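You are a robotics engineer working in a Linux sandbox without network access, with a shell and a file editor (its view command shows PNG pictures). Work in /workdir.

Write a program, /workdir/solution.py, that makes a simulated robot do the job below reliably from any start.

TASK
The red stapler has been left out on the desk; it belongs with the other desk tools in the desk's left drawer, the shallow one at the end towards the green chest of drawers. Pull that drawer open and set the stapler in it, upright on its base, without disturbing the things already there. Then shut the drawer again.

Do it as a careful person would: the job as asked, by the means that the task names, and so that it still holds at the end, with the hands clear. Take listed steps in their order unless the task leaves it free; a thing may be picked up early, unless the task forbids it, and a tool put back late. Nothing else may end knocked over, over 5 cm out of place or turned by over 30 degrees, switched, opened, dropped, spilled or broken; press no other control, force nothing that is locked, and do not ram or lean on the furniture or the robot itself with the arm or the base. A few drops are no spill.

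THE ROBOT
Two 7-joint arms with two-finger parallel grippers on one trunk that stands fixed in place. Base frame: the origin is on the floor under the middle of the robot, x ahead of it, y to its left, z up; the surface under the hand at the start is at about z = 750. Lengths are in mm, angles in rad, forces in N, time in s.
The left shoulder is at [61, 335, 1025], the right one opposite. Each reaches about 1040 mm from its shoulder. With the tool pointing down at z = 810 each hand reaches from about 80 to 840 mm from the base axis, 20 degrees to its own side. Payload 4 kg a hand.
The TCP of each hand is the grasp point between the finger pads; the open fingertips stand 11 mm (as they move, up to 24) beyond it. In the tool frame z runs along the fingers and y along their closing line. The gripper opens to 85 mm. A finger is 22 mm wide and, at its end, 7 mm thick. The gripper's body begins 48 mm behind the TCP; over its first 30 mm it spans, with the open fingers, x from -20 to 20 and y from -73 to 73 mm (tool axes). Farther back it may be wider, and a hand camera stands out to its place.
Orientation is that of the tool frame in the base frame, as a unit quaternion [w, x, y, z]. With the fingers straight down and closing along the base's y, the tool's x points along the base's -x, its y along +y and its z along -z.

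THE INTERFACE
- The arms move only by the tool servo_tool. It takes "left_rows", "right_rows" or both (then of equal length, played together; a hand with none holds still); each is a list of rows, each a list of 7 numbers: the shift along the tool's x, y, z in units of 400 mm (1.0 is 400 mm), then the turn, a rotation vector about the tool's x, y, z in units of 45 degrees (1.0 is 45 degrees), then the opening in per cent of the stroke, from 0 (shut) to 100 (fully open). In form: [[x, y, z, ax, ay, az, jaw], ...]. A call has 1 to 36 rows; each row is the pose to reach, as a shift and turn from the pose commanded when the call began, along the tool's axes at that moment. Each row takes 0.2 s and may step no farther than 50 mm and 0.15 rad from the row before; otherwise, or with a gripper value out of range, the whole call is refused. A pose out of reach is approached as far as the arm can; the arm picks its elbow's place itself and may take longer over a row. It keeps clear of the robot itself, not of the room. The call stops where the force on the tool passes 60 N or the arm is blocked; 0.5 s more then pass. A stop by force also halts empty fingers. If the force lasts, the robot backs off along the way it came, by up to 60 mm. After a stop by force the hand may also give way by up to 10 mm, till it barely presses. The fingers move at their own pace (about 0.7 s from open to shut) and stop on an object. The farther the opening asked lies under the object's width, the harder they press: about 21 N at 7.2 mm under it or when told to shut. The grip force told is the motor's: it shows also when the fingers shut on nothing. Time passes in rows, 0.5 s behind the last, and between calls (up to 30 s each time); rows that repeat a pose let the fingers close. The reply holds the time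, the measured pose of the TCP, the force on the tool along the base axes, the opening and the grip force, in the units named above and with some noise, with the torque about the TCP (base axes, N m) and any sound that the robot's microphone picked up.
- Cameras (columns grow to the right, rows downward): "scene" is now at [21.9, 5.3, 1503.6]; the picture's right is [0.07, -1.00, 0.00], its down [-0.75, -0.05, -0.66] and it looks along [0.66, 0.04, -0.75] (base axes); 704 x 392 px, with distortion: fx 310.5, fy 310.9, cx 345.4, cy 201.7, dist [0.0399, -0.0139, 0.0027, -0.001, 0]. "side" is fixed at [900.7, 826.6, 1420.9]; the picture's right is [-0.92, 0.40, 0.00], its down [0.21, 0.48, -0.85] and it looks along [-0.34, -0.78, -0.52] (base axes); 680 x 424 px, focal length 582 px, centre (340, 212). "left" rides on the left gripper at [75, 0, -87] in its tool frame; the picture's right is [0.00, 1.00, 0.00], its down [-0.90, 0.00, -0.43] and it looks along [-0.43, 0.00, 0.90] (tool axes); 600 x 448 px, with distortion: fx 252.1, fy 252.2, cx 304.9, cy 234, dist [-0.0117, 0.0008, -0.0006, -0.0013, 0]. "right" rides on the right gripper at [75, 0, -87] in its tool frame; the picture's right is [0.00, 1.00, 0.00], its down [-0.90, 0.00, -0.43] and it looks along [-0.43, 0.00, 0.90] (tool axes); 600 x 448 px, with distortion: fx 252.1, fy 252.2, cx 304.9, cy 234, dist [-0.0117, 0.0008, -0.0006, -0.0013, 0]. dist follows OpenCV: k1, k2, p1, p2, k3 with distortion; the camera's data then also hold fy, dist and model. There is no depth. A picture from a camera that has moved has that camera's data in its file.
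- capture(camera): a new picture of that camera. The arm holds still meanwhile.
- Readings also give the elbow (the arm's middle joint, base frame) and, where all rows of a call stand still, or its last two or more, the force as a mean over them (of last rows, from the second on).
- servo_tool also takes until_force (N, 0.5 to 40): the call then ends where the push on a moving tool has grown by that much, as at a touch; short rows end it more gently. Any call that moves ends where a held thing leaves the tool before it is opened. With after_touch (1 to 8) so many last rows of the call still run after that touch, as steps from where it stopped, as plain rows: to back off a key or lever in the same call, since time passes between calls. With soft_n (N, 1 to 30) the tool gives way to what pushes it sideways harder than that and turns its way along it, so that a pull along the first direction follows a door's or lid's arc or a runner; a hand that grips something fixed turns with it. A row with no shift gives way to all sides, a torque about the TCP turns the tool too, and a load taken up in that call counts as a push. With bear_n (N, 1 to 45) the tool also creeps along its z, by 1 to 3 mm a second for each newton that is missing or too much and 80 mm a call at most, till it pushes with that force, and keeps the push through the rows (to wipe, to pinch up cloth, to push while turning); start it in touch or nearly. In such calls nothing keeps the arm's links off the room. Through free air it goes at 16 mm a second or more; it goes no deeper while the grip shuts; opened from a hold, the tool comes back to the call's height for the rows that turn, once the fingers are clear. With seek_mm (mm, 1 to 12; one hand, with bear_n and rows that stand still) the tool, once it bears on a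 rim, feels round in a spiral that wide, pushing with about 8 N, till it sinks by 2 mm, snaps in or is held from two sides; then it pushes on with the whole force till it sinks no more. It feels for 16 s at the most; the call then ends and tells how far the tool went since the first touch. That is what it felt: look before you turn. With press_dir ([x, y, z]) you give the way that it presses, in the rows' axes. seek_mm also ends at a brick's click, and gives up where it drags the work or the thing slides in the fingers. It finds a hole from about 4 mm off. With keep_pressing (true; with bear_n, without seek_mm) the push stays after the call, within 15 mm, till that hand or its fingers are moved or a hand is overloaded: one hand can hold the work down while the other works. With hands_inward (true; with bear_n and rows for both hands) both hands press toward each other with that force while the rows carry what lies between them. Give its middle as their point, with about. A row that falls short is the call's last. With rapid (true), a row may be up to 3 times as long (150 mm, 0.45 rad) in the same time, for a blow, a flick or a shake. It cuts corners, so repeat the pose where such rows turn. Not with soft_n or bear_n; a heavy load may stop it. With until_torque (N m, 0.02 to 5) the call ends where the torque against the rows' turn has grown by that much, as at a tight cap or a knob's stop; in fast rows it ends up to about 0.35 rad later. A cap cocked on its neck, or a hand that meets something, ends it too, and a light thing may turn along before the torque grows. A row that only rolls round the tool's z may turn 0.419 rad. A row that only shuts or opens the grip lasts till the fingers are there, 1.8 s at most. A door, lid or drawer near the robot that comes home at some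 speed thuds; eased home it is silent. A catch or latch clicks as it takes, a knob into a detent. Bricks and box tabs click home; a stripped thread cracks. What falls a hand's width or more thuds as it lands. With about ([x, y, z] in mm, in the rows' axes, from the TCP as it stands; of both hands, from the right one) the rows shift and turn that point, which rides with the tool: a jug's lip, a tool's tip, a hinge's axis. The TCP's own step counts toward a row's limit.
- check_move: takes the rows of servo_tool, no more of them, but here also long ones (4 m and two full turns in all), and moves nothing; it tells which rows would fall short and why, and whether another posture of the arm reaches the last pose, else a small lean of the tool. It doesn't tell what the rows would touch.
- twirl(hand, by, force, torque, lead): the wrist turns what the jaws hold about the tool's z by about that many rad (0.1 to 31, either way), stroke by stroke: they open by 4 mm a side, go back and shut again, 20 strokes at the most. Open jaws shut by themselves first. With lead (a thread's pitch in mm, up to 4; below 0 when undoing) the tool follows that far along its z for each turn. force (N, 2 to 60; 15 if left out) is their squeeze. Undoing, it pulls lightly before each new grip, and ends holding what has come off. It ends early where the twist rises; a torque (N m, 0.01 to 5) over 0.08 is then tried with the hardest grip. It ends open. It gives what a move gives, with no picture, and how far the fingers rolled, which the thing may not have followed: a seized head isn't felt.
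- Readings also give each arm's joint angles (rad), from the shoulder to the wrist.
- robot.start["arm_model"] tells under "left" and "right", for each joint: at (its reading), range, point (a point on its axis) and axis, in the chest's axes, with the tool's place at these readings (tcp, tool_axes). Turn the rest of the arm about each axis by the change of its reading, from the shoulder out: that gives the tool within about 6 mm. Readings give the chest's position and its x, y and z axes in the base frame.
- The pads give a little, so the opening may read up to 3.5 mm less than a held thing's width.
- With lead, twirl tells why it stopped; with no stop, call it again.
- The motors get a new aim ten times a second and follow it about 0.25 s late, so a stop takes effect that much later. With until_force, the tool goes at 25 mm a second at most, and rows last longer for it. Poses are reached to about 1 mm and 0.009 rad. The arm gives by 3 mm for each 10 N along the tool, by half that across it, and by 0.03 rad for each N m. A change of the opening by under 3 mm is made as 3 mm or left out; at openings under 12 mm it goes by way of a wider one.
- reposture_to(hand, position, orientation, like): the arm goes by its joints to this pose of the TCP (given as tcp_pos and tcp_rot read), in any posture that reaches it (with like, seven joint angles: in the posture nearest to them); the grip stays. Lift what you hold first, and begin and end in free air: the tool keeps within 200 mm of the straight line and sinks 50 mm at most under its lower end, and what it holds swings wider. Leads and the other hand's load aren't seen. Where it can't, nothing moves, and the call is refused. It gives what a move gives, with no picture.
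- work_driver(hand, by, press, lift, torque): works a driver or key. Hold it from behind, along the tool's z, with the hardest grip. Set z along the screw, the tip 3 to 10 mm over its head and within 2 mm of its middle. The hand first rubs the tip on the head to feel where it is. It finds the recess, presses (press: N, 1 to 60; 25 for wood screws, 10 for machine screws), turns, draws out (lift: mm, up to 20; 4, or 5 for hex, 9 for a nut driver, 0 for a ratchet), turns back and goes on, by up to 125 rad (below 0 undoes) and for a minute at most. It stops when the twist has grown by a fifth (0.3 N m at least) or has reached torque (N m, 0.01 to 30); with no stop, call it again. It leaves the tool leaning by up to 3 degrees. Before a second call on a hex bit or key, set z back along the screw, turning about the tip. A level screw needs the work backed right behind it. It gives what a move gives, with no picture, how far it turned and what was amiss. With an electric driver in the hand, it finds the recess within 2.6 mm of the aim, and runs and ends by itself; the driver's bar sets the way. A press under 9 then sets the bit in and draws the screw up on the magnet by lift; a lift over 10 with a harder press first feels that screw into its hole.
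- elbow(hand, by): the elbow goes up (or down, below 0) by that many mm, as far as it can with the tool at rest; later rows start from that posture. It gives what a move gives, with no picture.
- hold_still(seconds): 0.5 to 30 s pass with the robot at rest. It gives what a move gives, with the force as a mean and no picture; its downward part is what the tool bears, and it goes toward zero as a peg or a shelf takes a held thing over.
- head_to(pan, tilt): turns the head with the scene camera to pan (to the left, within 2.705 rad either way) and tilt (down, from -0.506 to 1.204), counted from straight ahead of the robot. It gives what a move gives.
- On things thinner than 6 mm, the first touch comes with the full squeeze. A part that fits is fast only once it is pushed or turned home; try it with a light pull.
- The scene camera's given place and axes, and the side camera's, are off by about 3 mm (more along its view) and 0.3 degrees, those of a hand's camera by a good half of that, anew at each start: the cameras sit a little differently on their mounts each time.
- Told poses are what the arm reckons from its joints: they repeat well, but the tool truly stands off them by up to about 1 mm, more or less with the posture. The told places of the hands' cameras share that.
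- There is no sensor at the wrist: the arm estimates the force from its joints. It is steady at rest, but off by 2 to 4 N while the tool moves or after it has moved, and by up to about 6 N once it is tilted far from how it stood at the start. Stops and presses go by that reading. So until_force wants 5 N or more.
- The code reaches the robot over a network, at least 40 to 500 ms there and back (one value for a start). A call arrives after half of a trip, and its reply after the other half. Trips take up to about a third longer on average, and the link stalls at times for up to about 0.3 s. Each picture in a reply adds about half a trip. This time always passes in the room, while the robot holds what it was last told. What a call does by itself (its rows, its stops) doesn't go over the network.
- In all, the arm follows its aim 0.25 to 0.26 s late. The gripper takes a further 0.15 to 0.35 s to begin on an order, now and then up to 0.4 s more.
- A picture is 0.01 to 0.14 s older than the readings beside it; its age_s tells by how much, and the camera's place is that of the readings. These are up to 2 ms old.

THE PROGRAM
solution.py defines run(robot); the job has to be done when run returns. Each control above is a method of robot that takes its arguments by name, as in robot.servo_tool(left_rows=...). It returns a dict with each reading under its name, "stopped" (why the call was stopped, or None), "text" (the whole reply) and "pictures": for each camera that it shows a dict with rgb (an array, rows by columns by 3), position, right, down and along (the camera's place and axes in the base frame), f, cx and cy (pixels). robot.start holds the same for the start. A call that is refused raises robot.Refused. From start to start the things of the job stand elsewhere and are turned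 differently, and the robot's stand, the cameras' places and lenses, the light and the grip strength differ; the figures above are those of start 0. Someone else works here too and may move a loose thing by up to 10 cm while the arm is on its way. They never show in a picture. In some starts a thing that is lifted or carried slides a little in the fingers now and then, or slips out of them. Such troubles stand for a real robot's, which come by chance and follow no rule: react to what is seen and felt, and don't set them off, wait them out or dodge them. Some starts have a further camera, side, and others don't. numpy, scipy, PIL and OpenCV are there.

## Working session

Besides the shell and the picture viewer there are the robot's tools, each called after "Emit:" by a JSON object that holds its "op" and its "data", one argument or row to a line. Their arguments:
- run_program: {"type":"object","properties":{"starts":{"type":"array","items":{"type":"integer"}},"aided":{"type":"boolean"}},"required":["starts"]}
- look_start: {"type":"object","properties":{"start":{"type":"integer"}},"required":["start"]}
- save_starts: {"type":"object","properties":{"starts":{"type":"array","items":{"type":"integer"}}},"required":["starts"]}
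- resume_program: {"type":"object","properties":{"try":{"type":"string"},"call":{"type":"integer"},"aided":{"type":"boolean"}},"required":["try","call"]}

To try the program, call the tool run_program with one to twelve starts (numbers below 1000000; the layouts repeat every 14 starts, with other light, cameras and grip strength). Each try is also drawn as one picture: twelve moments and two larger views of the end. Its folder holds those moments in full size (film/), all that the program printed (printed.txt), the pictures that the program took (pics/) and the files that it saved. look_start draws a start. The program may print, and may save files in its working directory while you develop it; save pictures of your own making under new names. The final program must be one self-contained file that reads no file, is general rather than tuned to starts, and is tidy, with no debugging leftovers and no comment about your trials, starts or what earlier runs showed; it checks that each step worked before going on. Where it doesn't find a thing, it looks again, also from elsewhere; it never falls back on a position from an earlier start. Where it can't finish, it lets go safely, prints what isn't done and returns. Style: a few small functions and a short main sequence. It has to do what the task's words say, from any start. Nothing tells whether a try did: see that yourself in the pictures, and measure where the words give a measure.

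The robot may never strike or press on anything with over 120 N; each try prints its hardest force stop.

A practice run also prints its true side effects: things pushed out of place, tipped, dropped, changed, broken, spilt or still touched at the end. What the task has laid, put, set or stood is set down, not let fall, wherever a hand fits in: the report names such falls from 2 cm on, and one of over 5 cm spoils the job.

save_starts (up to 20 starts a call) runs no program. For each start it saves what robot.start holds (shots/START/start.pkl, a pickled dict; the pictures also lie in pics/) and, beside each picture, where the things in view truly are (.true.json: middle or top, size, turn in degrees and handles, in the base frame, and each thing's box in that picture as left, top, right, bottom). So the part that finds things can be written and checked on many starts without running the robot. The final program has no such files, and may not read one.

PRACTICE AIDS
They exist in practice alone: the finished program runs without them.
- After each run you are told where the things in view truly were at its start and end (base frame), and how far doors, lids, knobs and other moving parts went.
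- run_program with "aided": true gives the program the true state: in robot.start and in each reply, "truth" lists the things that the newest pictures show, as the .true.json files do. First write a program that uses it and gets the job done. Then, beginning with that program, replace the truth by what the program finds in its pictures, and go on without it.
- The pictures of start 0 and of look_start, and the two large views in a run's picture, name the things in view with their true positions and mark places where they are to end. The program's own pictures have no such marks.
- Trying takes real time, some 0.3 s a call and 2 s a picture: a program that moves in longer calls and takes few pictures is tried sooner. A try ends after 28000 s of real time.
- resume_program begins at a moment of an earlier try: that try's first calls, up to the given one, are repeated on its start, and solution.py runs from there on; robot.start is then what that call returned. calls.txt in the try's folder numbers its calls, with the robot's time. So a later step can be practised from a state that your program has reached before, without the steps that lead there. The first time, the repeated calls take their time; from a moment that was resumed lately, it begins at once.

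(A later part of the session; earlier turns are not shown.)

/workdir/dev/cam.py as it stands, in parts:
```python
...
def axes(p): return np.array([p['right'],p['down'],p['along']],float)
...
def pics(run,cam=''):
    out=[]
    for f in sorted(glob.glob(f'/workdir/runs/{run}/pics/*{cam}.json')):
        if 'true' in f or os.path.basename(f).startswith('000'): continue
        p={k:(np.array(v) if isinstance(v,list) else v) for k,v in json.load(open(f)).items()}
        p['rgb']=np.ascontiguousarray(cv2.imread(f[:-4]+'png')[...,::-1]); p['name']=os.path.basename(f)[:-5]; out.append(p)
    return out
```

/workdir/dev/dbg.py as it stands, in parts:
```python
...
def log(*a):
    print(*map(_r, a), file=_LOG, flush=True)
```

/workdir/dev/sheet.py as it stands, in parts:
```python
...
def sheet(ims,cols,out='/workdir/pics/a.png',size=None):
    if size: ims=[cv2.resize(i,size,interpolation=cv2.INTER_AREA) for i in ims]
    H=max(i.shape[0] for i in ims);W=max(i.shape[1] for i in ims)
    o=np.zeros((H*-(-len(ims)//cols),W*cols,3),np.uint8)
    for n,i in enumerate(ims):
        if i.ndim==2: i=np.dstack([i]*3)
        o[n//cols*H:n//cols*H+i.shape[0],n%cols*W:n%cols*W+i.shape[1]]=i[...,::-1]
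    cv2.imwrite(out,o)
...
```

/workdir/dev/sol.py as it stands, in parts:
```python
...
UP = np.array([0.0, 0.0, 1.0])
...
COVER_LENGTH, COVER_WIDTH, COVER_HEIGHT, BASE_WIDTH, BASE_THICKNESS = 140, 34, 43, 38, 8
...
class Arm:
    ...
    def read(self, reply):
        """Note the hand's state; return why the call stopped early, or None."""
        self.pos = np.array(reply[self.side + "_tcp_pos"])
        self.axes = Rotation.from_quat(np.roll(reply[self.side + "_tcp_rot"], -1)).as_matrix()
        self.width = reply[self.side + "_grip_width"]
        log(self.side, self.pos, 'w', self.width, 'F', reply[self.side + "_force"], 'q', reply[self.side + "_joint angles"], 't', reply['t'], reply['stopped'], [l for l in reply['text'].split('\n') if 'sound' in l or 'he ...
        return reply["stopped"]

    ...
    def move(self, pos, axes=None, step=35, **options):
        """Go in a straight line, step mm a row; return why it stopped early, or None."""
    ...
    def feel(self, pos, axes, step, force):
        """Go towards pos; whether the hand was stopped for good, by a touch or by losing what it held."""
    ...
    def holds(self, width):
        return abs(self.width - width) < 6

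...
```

```bash
cd /workdir && sed -n 325,358p dev/sol.py; ls runs | tail -30; ls runs/*022* ; cat dev/harness_drop.py; cat dev/dbg.py; cat dev/sum.sh; cat dev/cam.py; cat dev/sheet.py
```

```text
    return blob and centre_on_rim(pic, blob)


def measure_knob(arm, desk, guess):
    """Locate the knob from two places in front of it; None if it is not seen."""
    pics = []
    for aside in (-55, 55):
        arm.go(guess - 90 * desk.inward + aside * desk.left - 20 * UP, hand_axes(desk.inward, 80))
        pics.append(arm.picture())
    return intersect(pics, [knob_in(pic, desk, guess) for pic in pics])


def find_knob(arm, desk):
    """The desk's frame, made exact by the hand's camera."""
    arm.swing(*before_knob(desk))
    for aside in (0, -90, 90):
        arm.go(*before_knob(desk, aside))
        seen = knob_in(arm.picture(), desk, desk.knob)
        knob = measure_knob(arm, desk, seen.centre) if seen else None
        if knob is not None and np.linalg.norm(knob - seen.centre) < 30:
            return Desk(knob, desk.inward)
    raise Unfinished("the left drawer's knob was not found")


def slide_drawer(arm, desk, legs):
    """Grip the knob, take it through legs of (opening, step, force) and let go; whether it met a stop."""
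    arm.jaw, met = 60, False
    arm.go(*knob_pose(desk, desk.opening, back=25))
    arm.move(*knob_pose(desk, desk.opening), step=6, until_force=10)
    arm.set_jaw(0)
    for opening, step, force in legs:
        if arm.holds(KNOB_SIZE) and not met:
            met = arm.feel(*knob_pose(desk, opening), step, force)
            desk.opening = max(0, -desk.depth_left(arm.pos + 7 * arm.axes[:, 2])[0])
019_start0
019_start12
019_start26
019_start3
020_start200
020_start201
020_start202
020_start203
020_start204
020_start205
020_start206
020_start207
020_start208
020_start209
020_start210
020_start211
021_start212
021_start213
021_start214
021_start215
021_start216
021_start217
021_start218
021_start219
021_start220
021_start221
021_start222
021_start223
022_start218
022_start220
runs/022_start218:
calls.txt
film
film.png
log.txt
pics
printed.txt
solution.py

runs/022_start220:
calls.txt
film
film.png
log.txt
pics
printed.txt
solution.py

_deliver, _n = deliver, [0]
_run = run
MODE = [None]
def deliver(grasp, path, axes):
    if in_drawer(path[-1]) and not in_drawer(grasp.foot) and _n[0] == 0:
        _n[0] = 1
        arm, points = grasp.arm, np.array(path) + grasp.point - grasp.foot
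        arm.move(points[0], axes, step=20)
        f = MODE[0]
        goal = points[0] + f * (points[1] - points[0])
        shift = arm.axes.T @ (goal - arm.pos)
        k = int(np.linalg.norm(shift) / 20) + 1
        rows = [[*map(float, shift * (i + 1) / k / 400), 0, 0, 0, 0 if i < k - 2 else 48] for i in range(k + 3)]
        arm.read(arm.robot.servo_tool(**{arm.side + '_rows': rows}))
        arm.robot.hold_still(seconds=1.0)
        arm.set_jaw(0)
        log('DROPPED at', f)
        return False
    return _deliver(grasp, path, axes)
def run(robot):
    import zlib
    h = zlib.crc32(robot.start['pictures']['scene']['rgb'].tobytes())
    MODE[0] = 0.2 + 0.65 * (h % 1000) / 1000
    print('drop at', round(MODE[0], 2))
    _run(robot)


_LOG = open('log.txt', 'w')
np.set_printoptions(precision=1, suppress=True, linewidth=250, legacy='1.25')
def _r(x):
    if isinstance(x, (float, np.floating)): return round(float(x), 3)
    if isinstance(x, (list, tuple)): return [_r(y) for y in x]
    return x
def log(*a):
    print(*map(_r, a), file=_LOG, flush=True)
#!/bin/sh
cd /workdir
for d in runs/$1*; do echo "$d $(grep -h '^opened' $d/log.txt | cut -c1-12) $(grep -h '^grasp\|^still\|^final\|^opening\|held thing\|passed its limit\|blocked' $d/log.txt | sed -E 's/^grasp (.)[a-z]* (s?).*\), ([0-9-]+), ([0-9-]+)\]/G\1\2(\3,\4)/; s/^still (-?[0-9]+)\.[0-9]* (-?[0-9]+)\..*/s(\1,\2)/; s/^final .*\] \[(-?[0-9]+)\.[0-9]*, (-?[0-9]+)\..*/F(\1,\2)/; s/^opening (.{4}).*/o\1/; s/^[a-z]* (\[[^]]*\]).*held thing.*/LOST\1/; s/^[a-z]* (\[[^]]*\]).*passed its limit.*/HIT\1/' | tr '\n' ' ') z=$(grep -B9 '^final' $d/log.txt | grep ' w 3' | tail -n1 | sed -E 's/.* ([0-9.]+) *\] w.*/\1/') $(cat $d/printed.txt | grep -v 'The stapler stands')"; done
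import numpy as np, cv2, pickle, glob
UP=np.array([0,0,1.])
def K(p): return np.array([[p['f'],0,p['cx']],[0,p.get('fy',p['f']),p['cy']],[0,0,1.]]), np.array(p.get('dist',np.zeros(5)),float)
def axes(p): return np.array([p['right'],p['down'],p['along']],float)
def project(p,X):
    X=np.asarray(X,float); c=(X.reshape(-1,3)-p['position'])@axes(p).T
    uv,_=cv2.projectPoints(c,np.zeros(3),np.zeros(3),*K(p)); return uv.reshape(X.shape[:-1]+(2,))
def rays(p,uv):
    uv=np.asarray(uv,float); n=cv2.undistortPoints(uv.reshape(-1,1,2),*K(p)).reshape(-1,2)
    d=np.c_[n,np.ones(len(n))]@axes(p); return (d/np.linalg.norm(d,axis=1)[:,None]).reshape(uv.shape[:-1]+(3,))
def onz(p,uv,z):
    d=rays(p,uv); return p['position']+d*((z-p['position'][2])/d[...,2])[...,None]
def load(run,i): return pickle.load(open(glob.glob(f'/workdir/runs/{run}/cap_{i:02d}_*.pkl')[0],'rb'))
import json,os
def pics(run,cam=''):
    out=[]
    for f in sorted(glob.glob(f'/workdir/runs/{run}/pics/*{cam}.json')):
        if 'true' in f or os.path.basename(f).startswith('000'): continue
        p={k:(np.array(v) if isinstance(v,list) else v) for k,v in json.load(open(f)).items()}
        p['rgb']=np.ascontiguousarray(cv2.imread(f[:-4]+'png')[...,::-1]); p['name']=os.path.basename(f)[:-5]; out.append(p)
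    return out
import sys; from cam import *
def sheet(ims,cols,out='/workdir/pics/a.png',size=None):
    if size: ims=[cv2.resize(i,size,interpolation=cv2.INTER_AREA) for i in ims]
    H=max(i.shape[0] for i in ims);W=max(i.shape[1] for i in ims)
    o=np.zeros((H*-(-len(ims)//cols),W*cols,3),np.uint8)
    for n,i in enumerate(ims):
        if i.ndim==2: i=np.dstack([i]*3)
        o[n//cols*H:n//cols*H+i.shape[0],n%cols*W:n%cols*W+i.shape[1]]=i[...,::-1]
    cv2.imwrite(out,o)
if __name__=='__main__':
    sheet([load(sys.argv[1],int(i))['pic']['rgb'] for i in sys.argv[2:]],3)
```

```bash
cd /workdir && cat runs/*022*218*/log.txt 2>/dev/null | cut -c1-220 | tail -80; cat dev/q.py; cat dev/ends.py
```

```text
left [ 531.9  112.4 1005.7] w 85.2 F [0.0, 0.0, 0.0] q [0.091, 0.611, -0.625, 1.255, 0.349, 1.382, 2.449] t 0.0 None []
right [ 511.8 -362.2  964.3] w 85.2 F [0.0, 0.0, 0.0] q [0.681, 0.677, 1.281, 1.634, -0.663, 1.34, -2.44] t 0.0 None []
left [ 399.8  470.2 1049.6] w 85.2 F [-0.3, -2.2, 3.3] q [-0.585, 0.162, -0.222, 1.674, 0.033, 1.309, 0.354] t 6.8 None []
right [ 399.9 -470.1 1050.1] w 85.2 F [1.3, 0.0, 2.2] q [-0.609, 0.164, -0.251, 1.672, 0.038, 1.309, 0.347] t 15.6 None []
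desk [805.2 -93.4 655. ] -44.701
left [663.5  47.5 715. ] w 85.2 F [0.2, 1.4, 2.8] q [0.428, 1.401, 0.323, 1.827, 0.461, -1.518, -0.258] t 28.9 None []
left [662.6  46.6 714.9] w 85.2 F [-0.6, 0.2, 3.8] q [0.431, 1.395, 0.323, 1.831, 0.464, -1.506, -0.262] t 29.7 None []
left [706.5 -64.9 637.7] w 85.2 F [-1.6, -0.3, 4.1] q [0.527, 1.632, 0.202, 1.375, 0.279, -1.319, -0.232] t 31.4 None []
left [785.6  12.1 639.7] w 85.2 F [-1.2, 0.2, 2.2] q [0.365, 1.667, 0.304, 1.173, 0.447, -1.248, -0.405] t 33.7 None []
intersect [812.3 -92.5 656.3] [0.282, 0.282] [[35.003, 29.597], [34.117, 29.967]]
left [790.  -68.4 656.9] w 60.4 F [-0.1, -1.1, 3.3] q [0.476, 1.642, 0.26, 1.107, 0.353, -1.105, -0.38] t 35.9 None []
left [806.8 -88.8 658.3] w 60.4 F [0.7, 1.3, 3.8] q [0.485, 1.663, 0.253, 0.998, 0.356, -1.018, -0.405] t 38.3 None []
left [806.6 -88.9 658.4] w 35.2 F [0.2, 0.2, 3.0] q [0.485, 1.663, 0.253, 1.0, 0.356, -1.018, -0.403] t 39.9 None []
left [765.6 -47.8 658.6] w 35.2 F [3.3, -5.2, 3.7] q [0.464, 1.614, 0.25, 1.239, 0.358, -1.208, -0.337] t 42.9 None []
left [570.1 147.8 660.9] w 35.2 F [3.5, -5.6, -1.6] q [0.581, 1.056, 0.48, 1.726, 1.908, -0.541, -1.604] t 54.6 None []
left [570.1 147.8 660.9] w 60.4 F [0.8, -1.2, 2.5] q [0.583, 1.056, 0.482, 1.726, 1.909, -0.541, -1.606] t 56.6 None []
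left [555.1 164.7 661.7] w 60.4 F [-1.4, -0.6, 1.2] q [0.546, 1.03, 0.45, 1.794, 1.862, -0.503, -1.51] t 57.5 None []
left [552.9 163.1 818.7] w 60.4 F [-0.5, 0.2, 1.0] q [0.737, 0.756, 0.744, 1.784, 2.227, -0.789, -1.868] t 59.9 None []
opened 339.646
left [668.9  49.6 951.4] w 60.8 F [-0.1, -0.4, 0.5] q [0.761, 0.831, 0.841, 1.154, 2.318, -1.178, -2.293] t 61.8 None []
spots [[48.4, [-159.646, -237.0]], [37.913, [-109.646, -209.0]], [37.6, [-109.646, -195.0]]]
left [ 399.9  469.7 1050. ] w 60.4 F [-1.1, -1.7, 1.1] q [-0.653, 0.168, -0.307, 1.672, 0.051, 1.309, 0.34] t 72.7 None []
right [ 794.5 -312.6 1006.3] w 85.2 F [-1.6, 0.5, 0.7] q [-0.044, 0.894, -0.22, 0.654, 0.19, 1.29, -0.054] t 78.2 None []
right [ 792.8 -397.6 1006.9] w 85.2 F [1.0, 0.9, 0.9] q [-0.15, 0.897, -0.192, 0.644, 0.171, 1.295, -0.056] t 80.2 None []
intersect [ 837.4 -359.6  789.1] [0.078, 0.078] [[136.45, 34.769], [138.099, 34.163]]
cover [array([ 837.4, -359.6,  789.1]), array([-0.4, -0.9, -0. ]), 139.8, 34.584] -111.975 [205.79, -172.177]
grasp right [array([0.4, 0.9, 0. ]), 24, -6]
right [ 819.3 -384.3  856.7] w 75.1 F [0.4, -0.7, 1.4] q [-0.351, 1.251, -0.628, 0.489, 0.211, 1.276, 1.349] t 83.3 None []
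still 1.421 1.332 1.0 135.996 34.895
right [ 837.8 -359.2  787.8] w 75.1 F [-0.3, -0.6, -0.3] q [-0.291, 1.37, -0.607, 0.424, 0.213, 1.208, 1.358] t 87.1 None []
still 1.794 0.939 1.0 107.365 35.274
right [ 837.5 -359.5  788.3] w 36.0 F [-0.4, -0.7, -0.5] q [-0.293, 1.368, -0.609, 0.429, 0.213, 1.204, 1.358] t 89.5 None []
right [ 837.9 -359.5  806.9] w 35.5 F [-0.3, -0.2, -2.9] q [-0.286, 1.351, -0.607, 0.401, 0.209, 1.246, 1.351] t 90.7 None []
spots [[48.4, [-159.646, -237.0]], [38.616, [-107.646, -209.0]], [36.534, [-111.646, -211.0]]]
right [ 695.2 -310.4  808.5] w 33.6 F [-1.0, 0.0, 0.0] q [0.499, 0.934, 0.548, 1.393, -0.096, 0.684, -0.894] t 95.3 None []
right [ 532.2 -149.   807.4] w 33.6 F [-0.5, 0.1, -0.7] q [1.019, 0.82, 0.649, 1.735, -0.075, 0.646, -1.265] t 98.3 None []
right [ 532.6 -148.1  690.6] w 18.0 F [-0.7, -0.2, 0.1] q [0.979, 1.058, 0.571, 1.737, -0.152, 0.428, -1.306] t 100.1 stopped in row 6 (right hand): the held thing left the tool; the commanded pose is now the measured on
right [ 532.4 -148.2  690.8] w 56.4 F [-0.7, -0.2, 0.0] q [0.977, 1.056, 0.569, 1.738, -0.152, 0.426, -1.306] t 101.9 None []
right [ 518.2 -130.9  739.5] w 56.4 F [-0.1, -0.7, 0.8] q [1.051, 0.958, 0.616, 1.752, -0.134, 0.529, -1.321] t 103.6 None []
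right [ 517.5 -130.1  861.9] w 56.4 F [0.7, -0.4, 0.3] q [1.112, 0.731, 0.716, 1.703, -0.047, 0.784, -1.29] t 105.0 None []
right [ 792.  -316.  1007.1] w 56.4 F [-0.3, -0.4, 1.4] q [0.084, 0.869, 0.206, 0.691, -0.176, 1.278, 0.072] t 107.9 None []
right [ 788.9 -399.5 1006.1] w 56.4 F [0.9, 0.1, 1.4] q [-0.03, 0.871, 0.215, 0.691, -0.188, 1.276, 0.087] t 109.3 None []
right [ 399.5 -469.9 1049.9] w 56.4 F [0.7, -1.7, 0.6] q [-0.611, 0.162, -0.258, 1.676, 0.045, 1.307, 0.347] t 112.7 None []
right [ 553.3 -170.8  864.9] w 56.4 F [-0.5, -1.0, -0.3] q [0.096, 0.545, -0.297, 1.866, 0.346, 0.457, -0.291] t 117.5 None []
right [ 570.7 -248.2  863.9] w 56.4 F [-1.1, -1.4, 1.1] q [-0.024, 0.538, -0.253, 1.876, 0.316, 0.44, -0.272] t 119.6 None []
intersect [ 579.8 -196.7  680.4] [0.623, 0.623] [[127.136, 40.969], [102.275, 38.822]]
right [ 400.5 -469.6 1050.3] w 56.4 F [0.3, 0.4, -0.6] q [-0.583, 0.159, -0.225, 1.676, 0.038, 1.306, 0.353] t 123.1 None []
right [ 552.6 -173.1  864. ] w 56.4 F [-0.8, -1.0, -0.6] q [0.093, 0.545, -0.295, 1.869, 0.34, 0.456, -0.29] t 128.3 None []
right [ 571.6 -250.9  864.2] w 56.4 F [-0.1, -0.3, 1.7] q [-0.035, 0.541, -0.258, 1.868, 0.304, 0.452, -0.264] t 130.4 None []
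intersect [ 579.8 -196.8  680.8] [0.606, 0.606] [[126.125, 40.687], [100.779, 38.722]]
right [ 399.2 -469.  1050.2] w 56.4 F [-0.3, -0.5, 1.5] q [-0.585, 0.155, -0.227, 1.681, 0.038, 1.304, 0.353] t 133.8 None []
right [ 550.5 -168.5  865. ] w 56.4 F [0.3, 1.0, -0.8] q [0.098, 0.541, -0.297, 1.871, 0.333, 0.456, -0.279] t 139.6 None []
right [ 569.9 -246.7  863.6] w 56.4 F [0.7, 0.1, 0.4] q [-0.012, 0.538, -0.244, 1.873, 0.305, 0.447, -0.271] t 141.7 None []
intersect [ 579.5 -197.1  681.2] [0.582, 0.582] [[127.948, 40.937], [102.363, 38.58]]
right [ 399.8 -470.2 1050.4] w 56.4 F [-0.8, 0.7, 1.5] q [-0.576, 0.159, -0.215, 1.676, 0.035, 1.307, 0.36] t 145.1 None []
import numpy as np,glob,re,sys
np.set_printoptions(precision=2,suppress=True,linewidth=200)
M={}
for d in glob.glob('/workdir/runs/%s*'%sys.argv[1]):
    L=open(d+'/log.txt').read().split('\n')
    for side in('left','right'):
        q=np.array([eval(re.search(r' q (\[.*?\])',l).group(1)) for l in L if ' q [' in l and l.startswith(side)][1:])
        M.setdefault(side,[]).append(abs(q).max(0))
for k in M: print(k,np.max(M[k],0))
import sys
from cam import *
from sheet import sheet
ims=[]
for d in sorted(glob.glob(f'/workdir/runs/{sys.argv[1]}_*')):
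    run=os.path.basename(d); ps=pics(run)
    p=[p for p in ps if 'scene' not in p['name']][-3]
    a=cv2.resize(p['rgb'],(260,194),interpolation=cv2.INTER_AREA); cv2.putText(a,run[9:],(5,22),0,.7,(0,255,0),2)
    f=cv2.imread(d+'/film.png')[400:600,960:1280,::-1]
    ims+=[a,cv2.resize(np.ascontiguousarray(f),(260,194),interpolation=cv2.INTER_AREA)]
sheet(ims,6)
```

```bash
cd /workdir/dev && ls ../runs/022_start218/pics | grep png | tr '\n' ' '; cat ../runs/022_start218/calls.txt | sed -n 38,56p | cut -c1-200; python3 - <<'E'
from cam import *
from sheet import sheet
ps=[p for p in pics('022_start218') if 'right' in p['name']]
print([p['name'] for p in ps])
sheet([p['rgb'] for p in ps[2:5]+ps[7:9]],3)
E
```

```text
000_left.png 000_right.png 000_scene.png 000_side.png 006_scene.png 008_scene.png 012_left.png 014_left.png 016_left.png 030_left.png 034_scene.png 036_right.png 039_right.png 041_right.png 044_right.png 051_right.png 058_right.png 060_right.png 064_scene.png 066_right.png 068_right.png 072_scene.png 074_right.png 076_right.png 080_scene.png 082_right.png 084_right.png 38 98.3 s servo_tool
39 100.1 s servo_tool
40 100.2 s capture
41 101.9 s servo_tool
42 103.6 s servo_tool
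43 105.0 s servo_tool
44 107.9 s servo_tool
45 108.0 s capture
46 109.3 s servo_tool
47 109.4 s capture
48 112.7 s reposture_to
49 113.8 s head_to
50 113.9 s capture
51 117.5 s servo_tool
52 117.6 s capture
53 119.6 s servo_tool
54 119.7 s capture
55 123.1 s reposture_to
56 124.6 s head_to
['036_right', '039_right', '041_right', '044_right', '051_right', '058_right', '060_right', '066_right', '068_right', '074_right', '076_right', '082_right', '084_right']
```

View /workdir/pics/a.png

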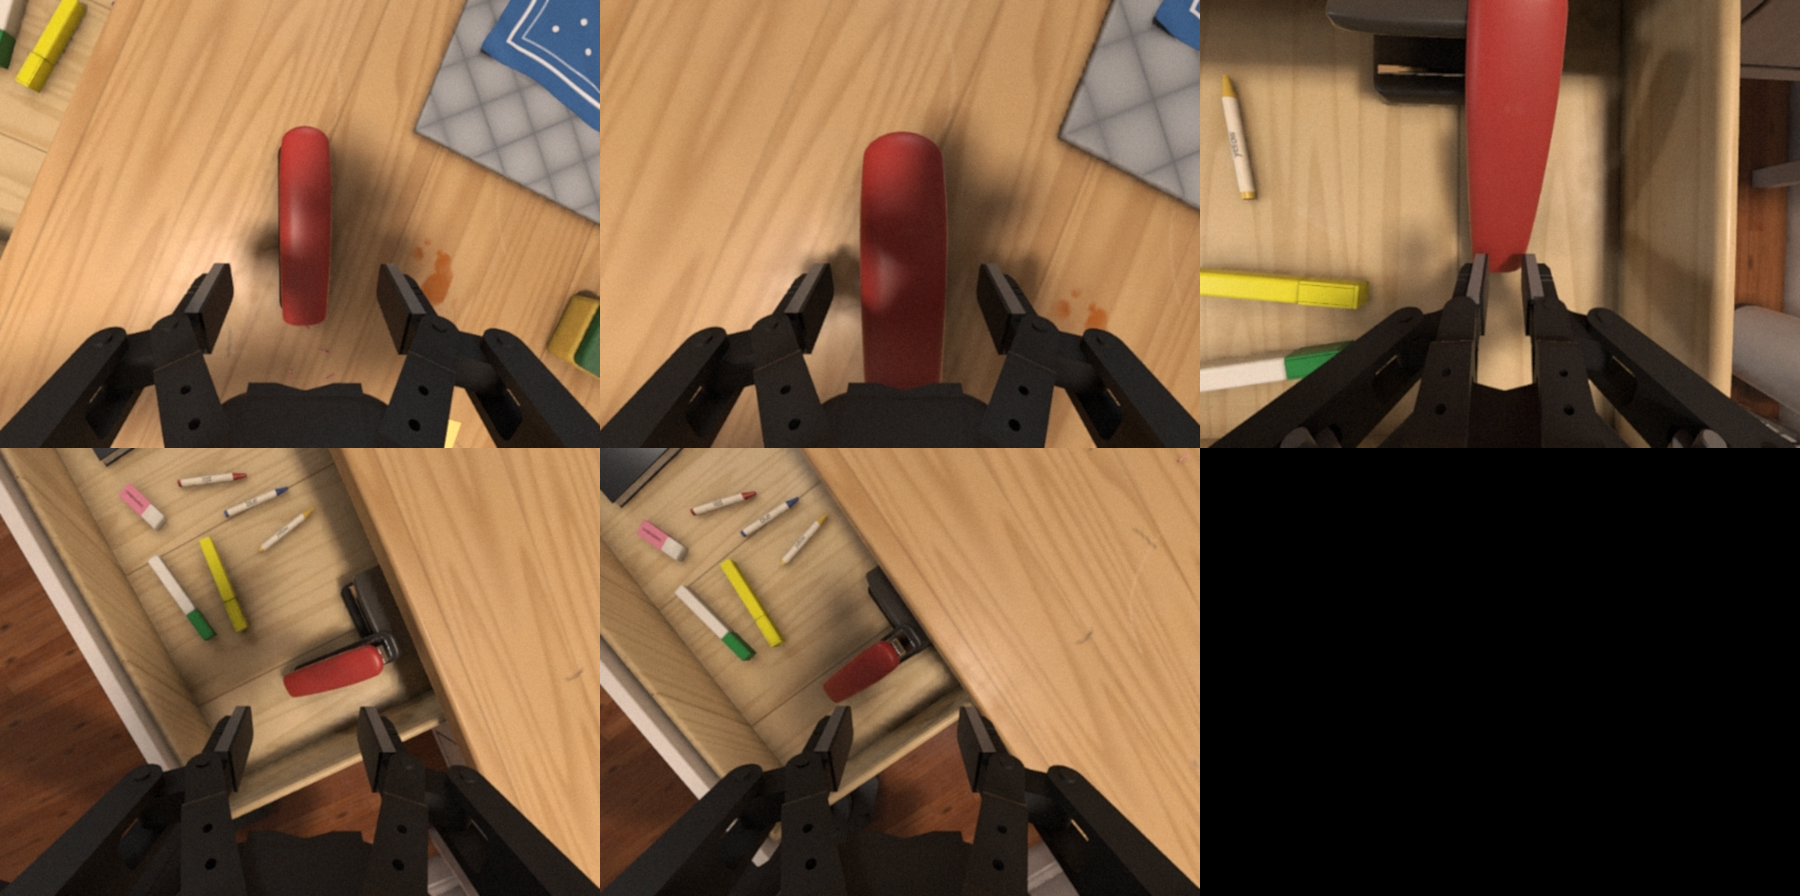

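```bash
cd /workdir && python3 - <<'E'
import glob,re,os
import numpy as np
for d in sorted(glob.glob('runs/01[0-9]_*')+glob.glob('runs/022*')):
    f=d+'/log.txt'
    if not os.path.exists(f): continue
    L=open(f).read().split('\n')
    if any('DROPPED' in l for l in L): continue
    out=[];cur=None
    for l in L:
        if l.startswith('grasp'):
            m=re.search(r'\), (-?\d+), (-?\d+)\]',l); cur=[f"G({m.group(1)},{m.group(2)})" if m else 'G']; out.append(cur); side=l.split()[1]; on=False; done=False
        elif cur is not None and l.startswith(side) and ' w ' in l and not done:
            w=float(re.search(r' w (\S+)',l).group(1)); z=float(re.findall(r'[-\d.]+',l.split(']')[0])[2]); t=float(re.search(r' t (\S+)',l).group(1))
            if w<45:
                if not on: t0=t
                on=True; cur.append(f"{w:.1f}" + (f"!LOST@z{z:.0f},t{t-t0:.1f}" if 'held thing' in l else ''))
            elif on: done=True
    for c in out:
        ws=[float(x.split('!')[0]) for x in c[1:]]
        if len(ws)>1 and (max(ws)-min(ws)>0.9): print(os.path.basename(d),' '.join(c))
E
```

```text
015_start58 G(0,0) 36.7 36.7 37.2 37.2 37.2 35.5
016_start69 G(0,0) 36.0 36.0 36.0 35.5 0.0!LOST@z686,t8.0
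016_start79 G(0,0) 38.4 36.0 36.0 36.0 36.0 35.5 35.5
018_start92 G(30,-6) 36.0 36.0 36.0 35.6 0.0!LOST@z691,t11.1
018_start93 G(0,0) 36.3 36.0 36.0 35.3 35.3 35.3 35.3 35.3
018_start97 G(0,0) 36.4 36.8 36.8 0.0!LOST@z802,t6.1
018_start97 G(6,0) 36.0 36.0 34.8 35.2
022_start218 G(24,-6) 36.0 35.5 33.6 33.6 18.0!LOST@z691,t10.6
```

View /workdir/runs/022_start218/film.png

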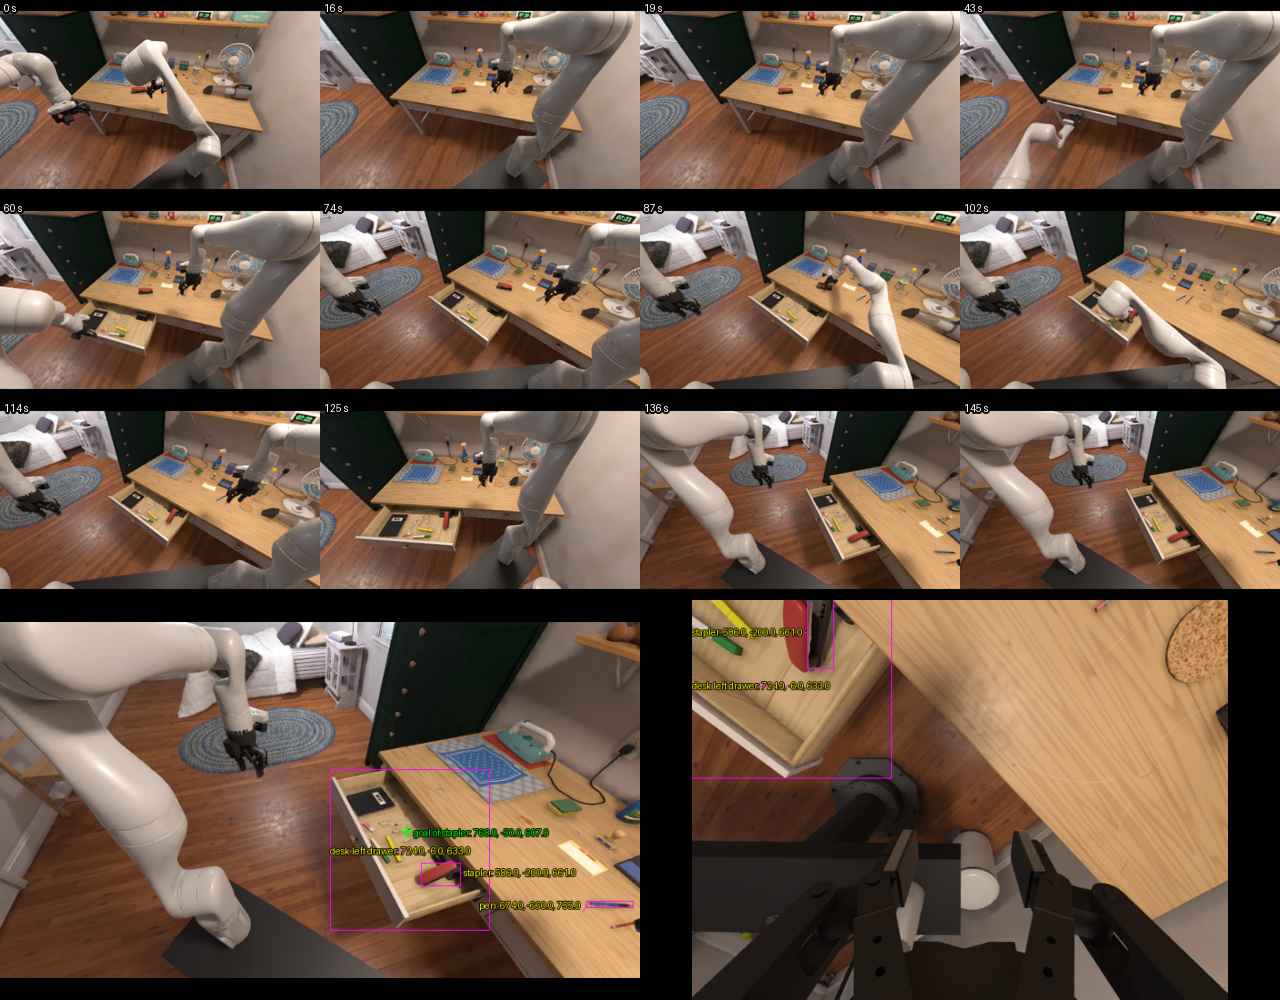

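```bash
cd /workdir && cat > dev/harness_watch.py <<'E'

def watch(arm, tag):
    r = arm.robot.capture(camera=arm.side)
    t = r.get('truth')
    items = t if isinstance(t, list) else sum((v if isinstance(v, list) else [v] for v in (t or {}).values()), [])
    s = [x for x in items if 'stapler' in str(x.get('name', ''))]
    log('WATCH', tag, 'w', arm.width, 'tcp', arm.pos, 'x', arm.axes[:, 0] * 100, s or str(t)[:300])
def deliver(grasp, path, axes):
    arm, points = grasp.arm, np.array(path) + grasp.point - grasp.foot
    watch(arm, 'lifted')
    for i, point in enumerate(points[:-1]):
        bad = arm.move(point, axes, step=20) or not arm.holds(COVER_WIDTH)
        watch(arm, i)
        if bad:
            return False
    arm.feel(points[-1] - UP, axes, 5, 6)
    watch(arm, 'down')
    return arm.holds(COVER_WIDTH) and arm.pos[2] < points[-1][2] + 42
E
cat dev/sol.py dev/dbg.py dev/harness_watch.py > solution.py; cat runs/022_start218/printed.txt; grep -A12 '^grasp' runs/022_start220/log.txt | cut -c1-70
```

```text
Stopped, as the stapler was not found. Not done: set the stapler in it, shut the drawer.
grasp right [array([0.8, 0.6, 0. ]), 18, 0]
right [780.8 -58.8 857.4] w 75.1 F [-0.1, 0.2, 0.9] q [0.204, 1.11, -0
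still 0.742 0.516 1.0 139.075 35.698
right [798.6 -45.3 784.7] w 75.1 F [0.1, 1.1, 2.2] q [0.227, 1.258, -0
still 1.033 0.64 1.0 113.738 37.447
right [798.6 -45.1 784.9] w 34.8 F [0.3, 0.6, 1.2] q [0.227, 1.257, -0
right [799.1 -43.8 805.5] w 34.8 F [1.9, 0.8, -1.9] q [0.232, 1.237, -
spots [[50.4, [-157.666, -235.0]], [35.213, [-109.666, -213.0]], [35.2
right [ 660.9 -205.4  805.7] w 34.8 F [0.9, 0.0, -1.2] q [0.433, 0.873
right [499.3 -44.4 803.1] w 34.8 F [0.3, -0.2, -0.5] q [0.894, 0.78, 0
right [501.  -42.9 687.5] w 34.8 F [0.4, -0.1, -1.0] q [0.897, 1.007, 
right [499.  -44.9 642.1] w 34.8 F [-0.1, -0.1, 1.1] q [0.909, 1.101, 
right [499.  -45.  640.9] w 56.4 F [-0.9, 0.4, 1.8] q [0.899, 1.103, 0
```

Emit:
{"op": "run_program", "data": {
  "starts": [218,220,69,92,97,93],
  "aided": true
}}

```text
start 218: the program ran to its end; ended at 150 s after 69 calls; force stops 0; side effects: none; picture: runs/023_start218/film.png
truly, at the start (base frame, mm): desk left drawer middle [964.0, -246.0, 633.0], slid to 0.0 (shut 0.0, open 380.0); stapler middle [837.0, -358.0, 766.0], turned -112.0 degrees; stapler arm middle [837.0, -359.0, 791.0], turned to -0.0 degrees (shut 0.0, open 9.0); pen middle [674.0, -660.0, 755.0], turned -65.0 degrees; pencil middle [646.0, -716.0, 754.0], turned -53.0 degrees
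truly, at the end (base frame, mm): desk left drawer middle [964.0, -246.0, 633.0], slid to 0.0 (shut 0.0, open 380.0); stapler middle [776.0, -386.0, 623.0], turned 135.0 degrees; pen middle [674.0, -660.0, 755.0], turned -65.0 degrees
truly, parts that move: desk left drawer slides from 0 (shut) to 380 (open) mm: 0 at the start, 0 to 339.7 on the way, 0 at the end; stapler arm turns from 0 (shut) to 9 (open) degrees: -0 at the start, -0 to 0.7 on the way, -0 at the end; notebook cover turns from 0 (shut) to 175 (open) degrees: -0 at the start, -0 to -0 on the way, -0 at the end; hole punch lever turns from 0 (shut) to 16 (open) degrees: -0 at the start, -0 to -0 on the way, -0 at the end
The stapler stands in the drawer, and the drawer is shut.

start 220: the program ran to its end; ended at 143 s after 69 calls; force stops 0; side effects: none; picture: runs/023_start220/film.png
truly, at the start (base frame, mm): desk left drawer middle [928.0, -140.0, 633.0], slid to 0.0 (shut 0.0, open 380.0); stapler middle [798.0, -44.0, 766.0], turned -145.0 degrees; stapler arm middle [797.0, -45.0, 791.0], turned to -0.0 degrees (shut 0.0, open 9.0)
truly, at the end (base frame, mm): desk left drawer middle [928.0, -140.0, 633.0], slid to -0.0 (shut 0.0, open 380.0); stapler middle [735.0, -281.0, 623.0], turned 134.0 degrees; pen middle [627.0, -603.0, 755.0], turned -65.0 degrees; coaster middle [523.0, -707.0, 753.0], turned -135.0 degrees; pencil middle [599.0, -660.0, 754.0], turned -53.0 degrees; stapler arm middle [734.0, -280.0, 648.0], turned to -0.0 degrees (shut 0.0, open 9.0)
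truly, parts that move: desk left drawer slides from 0 (shut) to 380 (open) mm: 0 at the start, 0 to 333.5 on the way, -0 at the end; stapler arm turns from 0 (shut) to 9 (open) degrees: -0 at the start, -0 to -0 on the way, -0 at the end; notebook cover turns from 0 (shut) to 175 (open) degrees: -0 at the start, -0 to -0 on the way, -0 at the end; hole punch lever turns from 0 (shut) to 16 (open) degrees: -0 at the start, -0 to -0 on the way, -0 at the end
The stapler stands in the drawer, and the drawer is shut.

start 69: the program ran to its end; ended at 165 s after 81 calls; force stops 0; side effects: none; picture: runs/023_start69/film.png
truly, at the start (base frame, mm): desk left drawer middle [964.0, -175.0, 633.0], slid to 0.0 (shut 0.0, open 380.0); stapler middle [723.0, -259.0, 766.0], turned -64.0 degrees; stapler arm middle [724.0, -261.0, 791.0], turned to -0.0 degrees (shut 0.0, open 9.0)
truly, at the end (base frame, mm): desk left drawer middle [964.0, -175.0, 633.0], slid to 0.0 (shut 0.0, open 380.0); stapler middle [771.0, -313.0, 623.0], turned -45.0 degrees; pen middle [674.0, -627.0, 755.0], turned -65.0 degrees; coaster middle [559.0, -742.0, 753.0], turned -135.0 degrees; pencil middle [646.0, -684.0, 754.0], turned -53.0 degrees; stapler arm middle [772.0, -314.0, 648.0], turned to -0.0 degrees (shut 0.0, open 9.0)
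truly, parts that move: desk left drawer slides from 0 (shut) to 380 (open) mm: 0 at the start, 0 to 334.8 on the way, 0 at the end; stapler arm turns from 0 (shut) to 9 (open) degrees: -0 at the start, -0 to -0 on the way, -0 at the end; notebook cover turns from 0 (shut) to 175 (open) degrees: -0 at the start, -0 to -0 on the way, -0 at the end; hole punch lever turns from 0 (shut) to 16 (open) degrees: -0 at the start, -0 to -0 on the way, -0 at the end
The stapler stands in the drawer, and the drawer is shut.

start 92: the program ran to its end; ended at 162 s after 70 calls; force stops 0; side effects: none; picture: runs/023_start92/film.png
truly, at the start (base frame, mm): desk left drawer middle [964.0, -246.0, 633.0], slid to 0.0 (shut 0.0, open 380.0); stapler middle [837.0, -358.0, 766.0], turned -112.0 degrees; pen middle [674.0, -660.0, 755.0], turned -65.0 degrees; stapler arm middle [837.0, -359.0, 791.0], turned to -0.0 degrees (shut 0.0, open 9.0); pencil middle [646.0, -716.0, 754.0], turned -53.0 degrees
truly, at the end (base frame, mm): desk left drawer middle [964.0, -246.0, 633.0], slid to 0.0 (shut 0.0, open 380.0); stapler middle [794.0, -413.0, 623.0], turned 135.0 degrees; pen middle [674.0, -660.0, 755.0], turned -65.0 degrees
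truly, parts that move: desk left drawer slides from 0 (shut) to 380 (open) mm: 0 at the start, 0 to 342.4 on the way, 0 at the end; stapler arm turns from 0 (shut) to 9 (open) degrees: -0 at the start, -0 to 3.8 on the way, -0 at the end; notebook cover turns from 0 (shut) to 175 (open) degrees: -0 at the start, -0 to -0 on the way, -0 at the end; hole punch lever turns from 0 (shut) to 16 (open) degrees: -0 at the start, -0 to -0 on the way, -0 at the end
The stapler stands in the drawer, and the drawer is shut.

start 97: the program ran to its end; ended at 157 s after 69 calls; force stops 0; side effects: none; picture: runs/023_start97/film.png
truly, at the start (base frame, mm): desk left drawer middle [964.0, -175.0, 633.0], slid to 0.0 (shut 0.0, open 380.0); stapler middle [723.0, -259.0, 766.0], turned -64.0 degrees; stapler arm middle [724.0, -261.0, 791.0], turned to -0.0 degrees (shut 0.0, open 9.0)
truly, at the end (base frame, mm): desk left drawer middle [964.0, -175.0, 633.0], slid to 0.0 (shut 0.0, open 380.0); stapler middle [775.0, -311.0, 623.0], turned -45.0 degrees; pen middle [674.0, -627.0, 755.0], turned -65.0 degrees; coaster middle [559.0, -742.0, 753.0], turned -135.0 degrees; pencil middle [646.0, -684.0, 754.0], turned -53.0 degrees
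truly, parts that move: desk left drawer slides from 0 (shut) to 380 (open) mm: 0 at the start, 0 to 337.7 on the way, 0 at the end; stapler arm turns from 0 (shut) to 9 (open) degrees: -0 at the start, -0 to -0 on the way, -0 at the end; notebook cover turns from 0 (shut) to 175 (open) degrees: -0 at the start, -0 to -0 on the way, -0 at the end; hole punch lever turns from 0 (shut) to 16 (open) degrees: -0 at the start, -0 to -0 on the way, -0 at the end
The stapler stands in the drawer, and the drawer is shut.

start 93: the program ran to its end; ended at 144 s after 70 calls; force stops 0; side effects: none; picture: runs/023_start93/film.png
truly, at the start (base frame, mm): desk left drawer middle [964.0, -246.0, 633.0], slid to 0.0 (shut 0.0, open 380.0); stapler middle [638.0, -423.0, 766.0], turned -138.0 degrees; stapler arm middle [637.0, -424.0, 791.0], turned to -0.0 degrees (shut 0.0, open 9.0); pen middle [664.0, -708.0, 755.0], turned -65.0 degrees; pencil middle [636.0, -764.0, 754.0], turned -53.0 degrees
truly, at the end (base frame, mm): desk left drawer middle [964.0, -246.0, 633.0], slid to 0.0 (shut 0.0, open 380.0); stapler middle [769.0, -389.0, 623.0], turned 135.0 degrees; stapler arm middle [768.0, -388.0, 648.0], turned to -0.0 degrees (shut 0.0, open 9.0)
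truly, parts that move: desk left drawer slides from 0 (shut) to 380 (open) mm: 0 at the start, 0 to 330 on the way, 0 at the end; stapler arm turns from 0 (shut) to 9 (open) degrees: -0 at the start, -0 to 1.4 on the way, -0 at the end; notebook cover turns from 0 (shut) to 175 (open) degrees: -0 at the start, -0 to -0 on the way, -0 at the end; hole punch lever turns from 0 (shut) to 16 (open) degrees: -0 at the start, -0 to -0 on the way, -0 at the end
The stapler stands in the drawer, and the drawer is shut.
```

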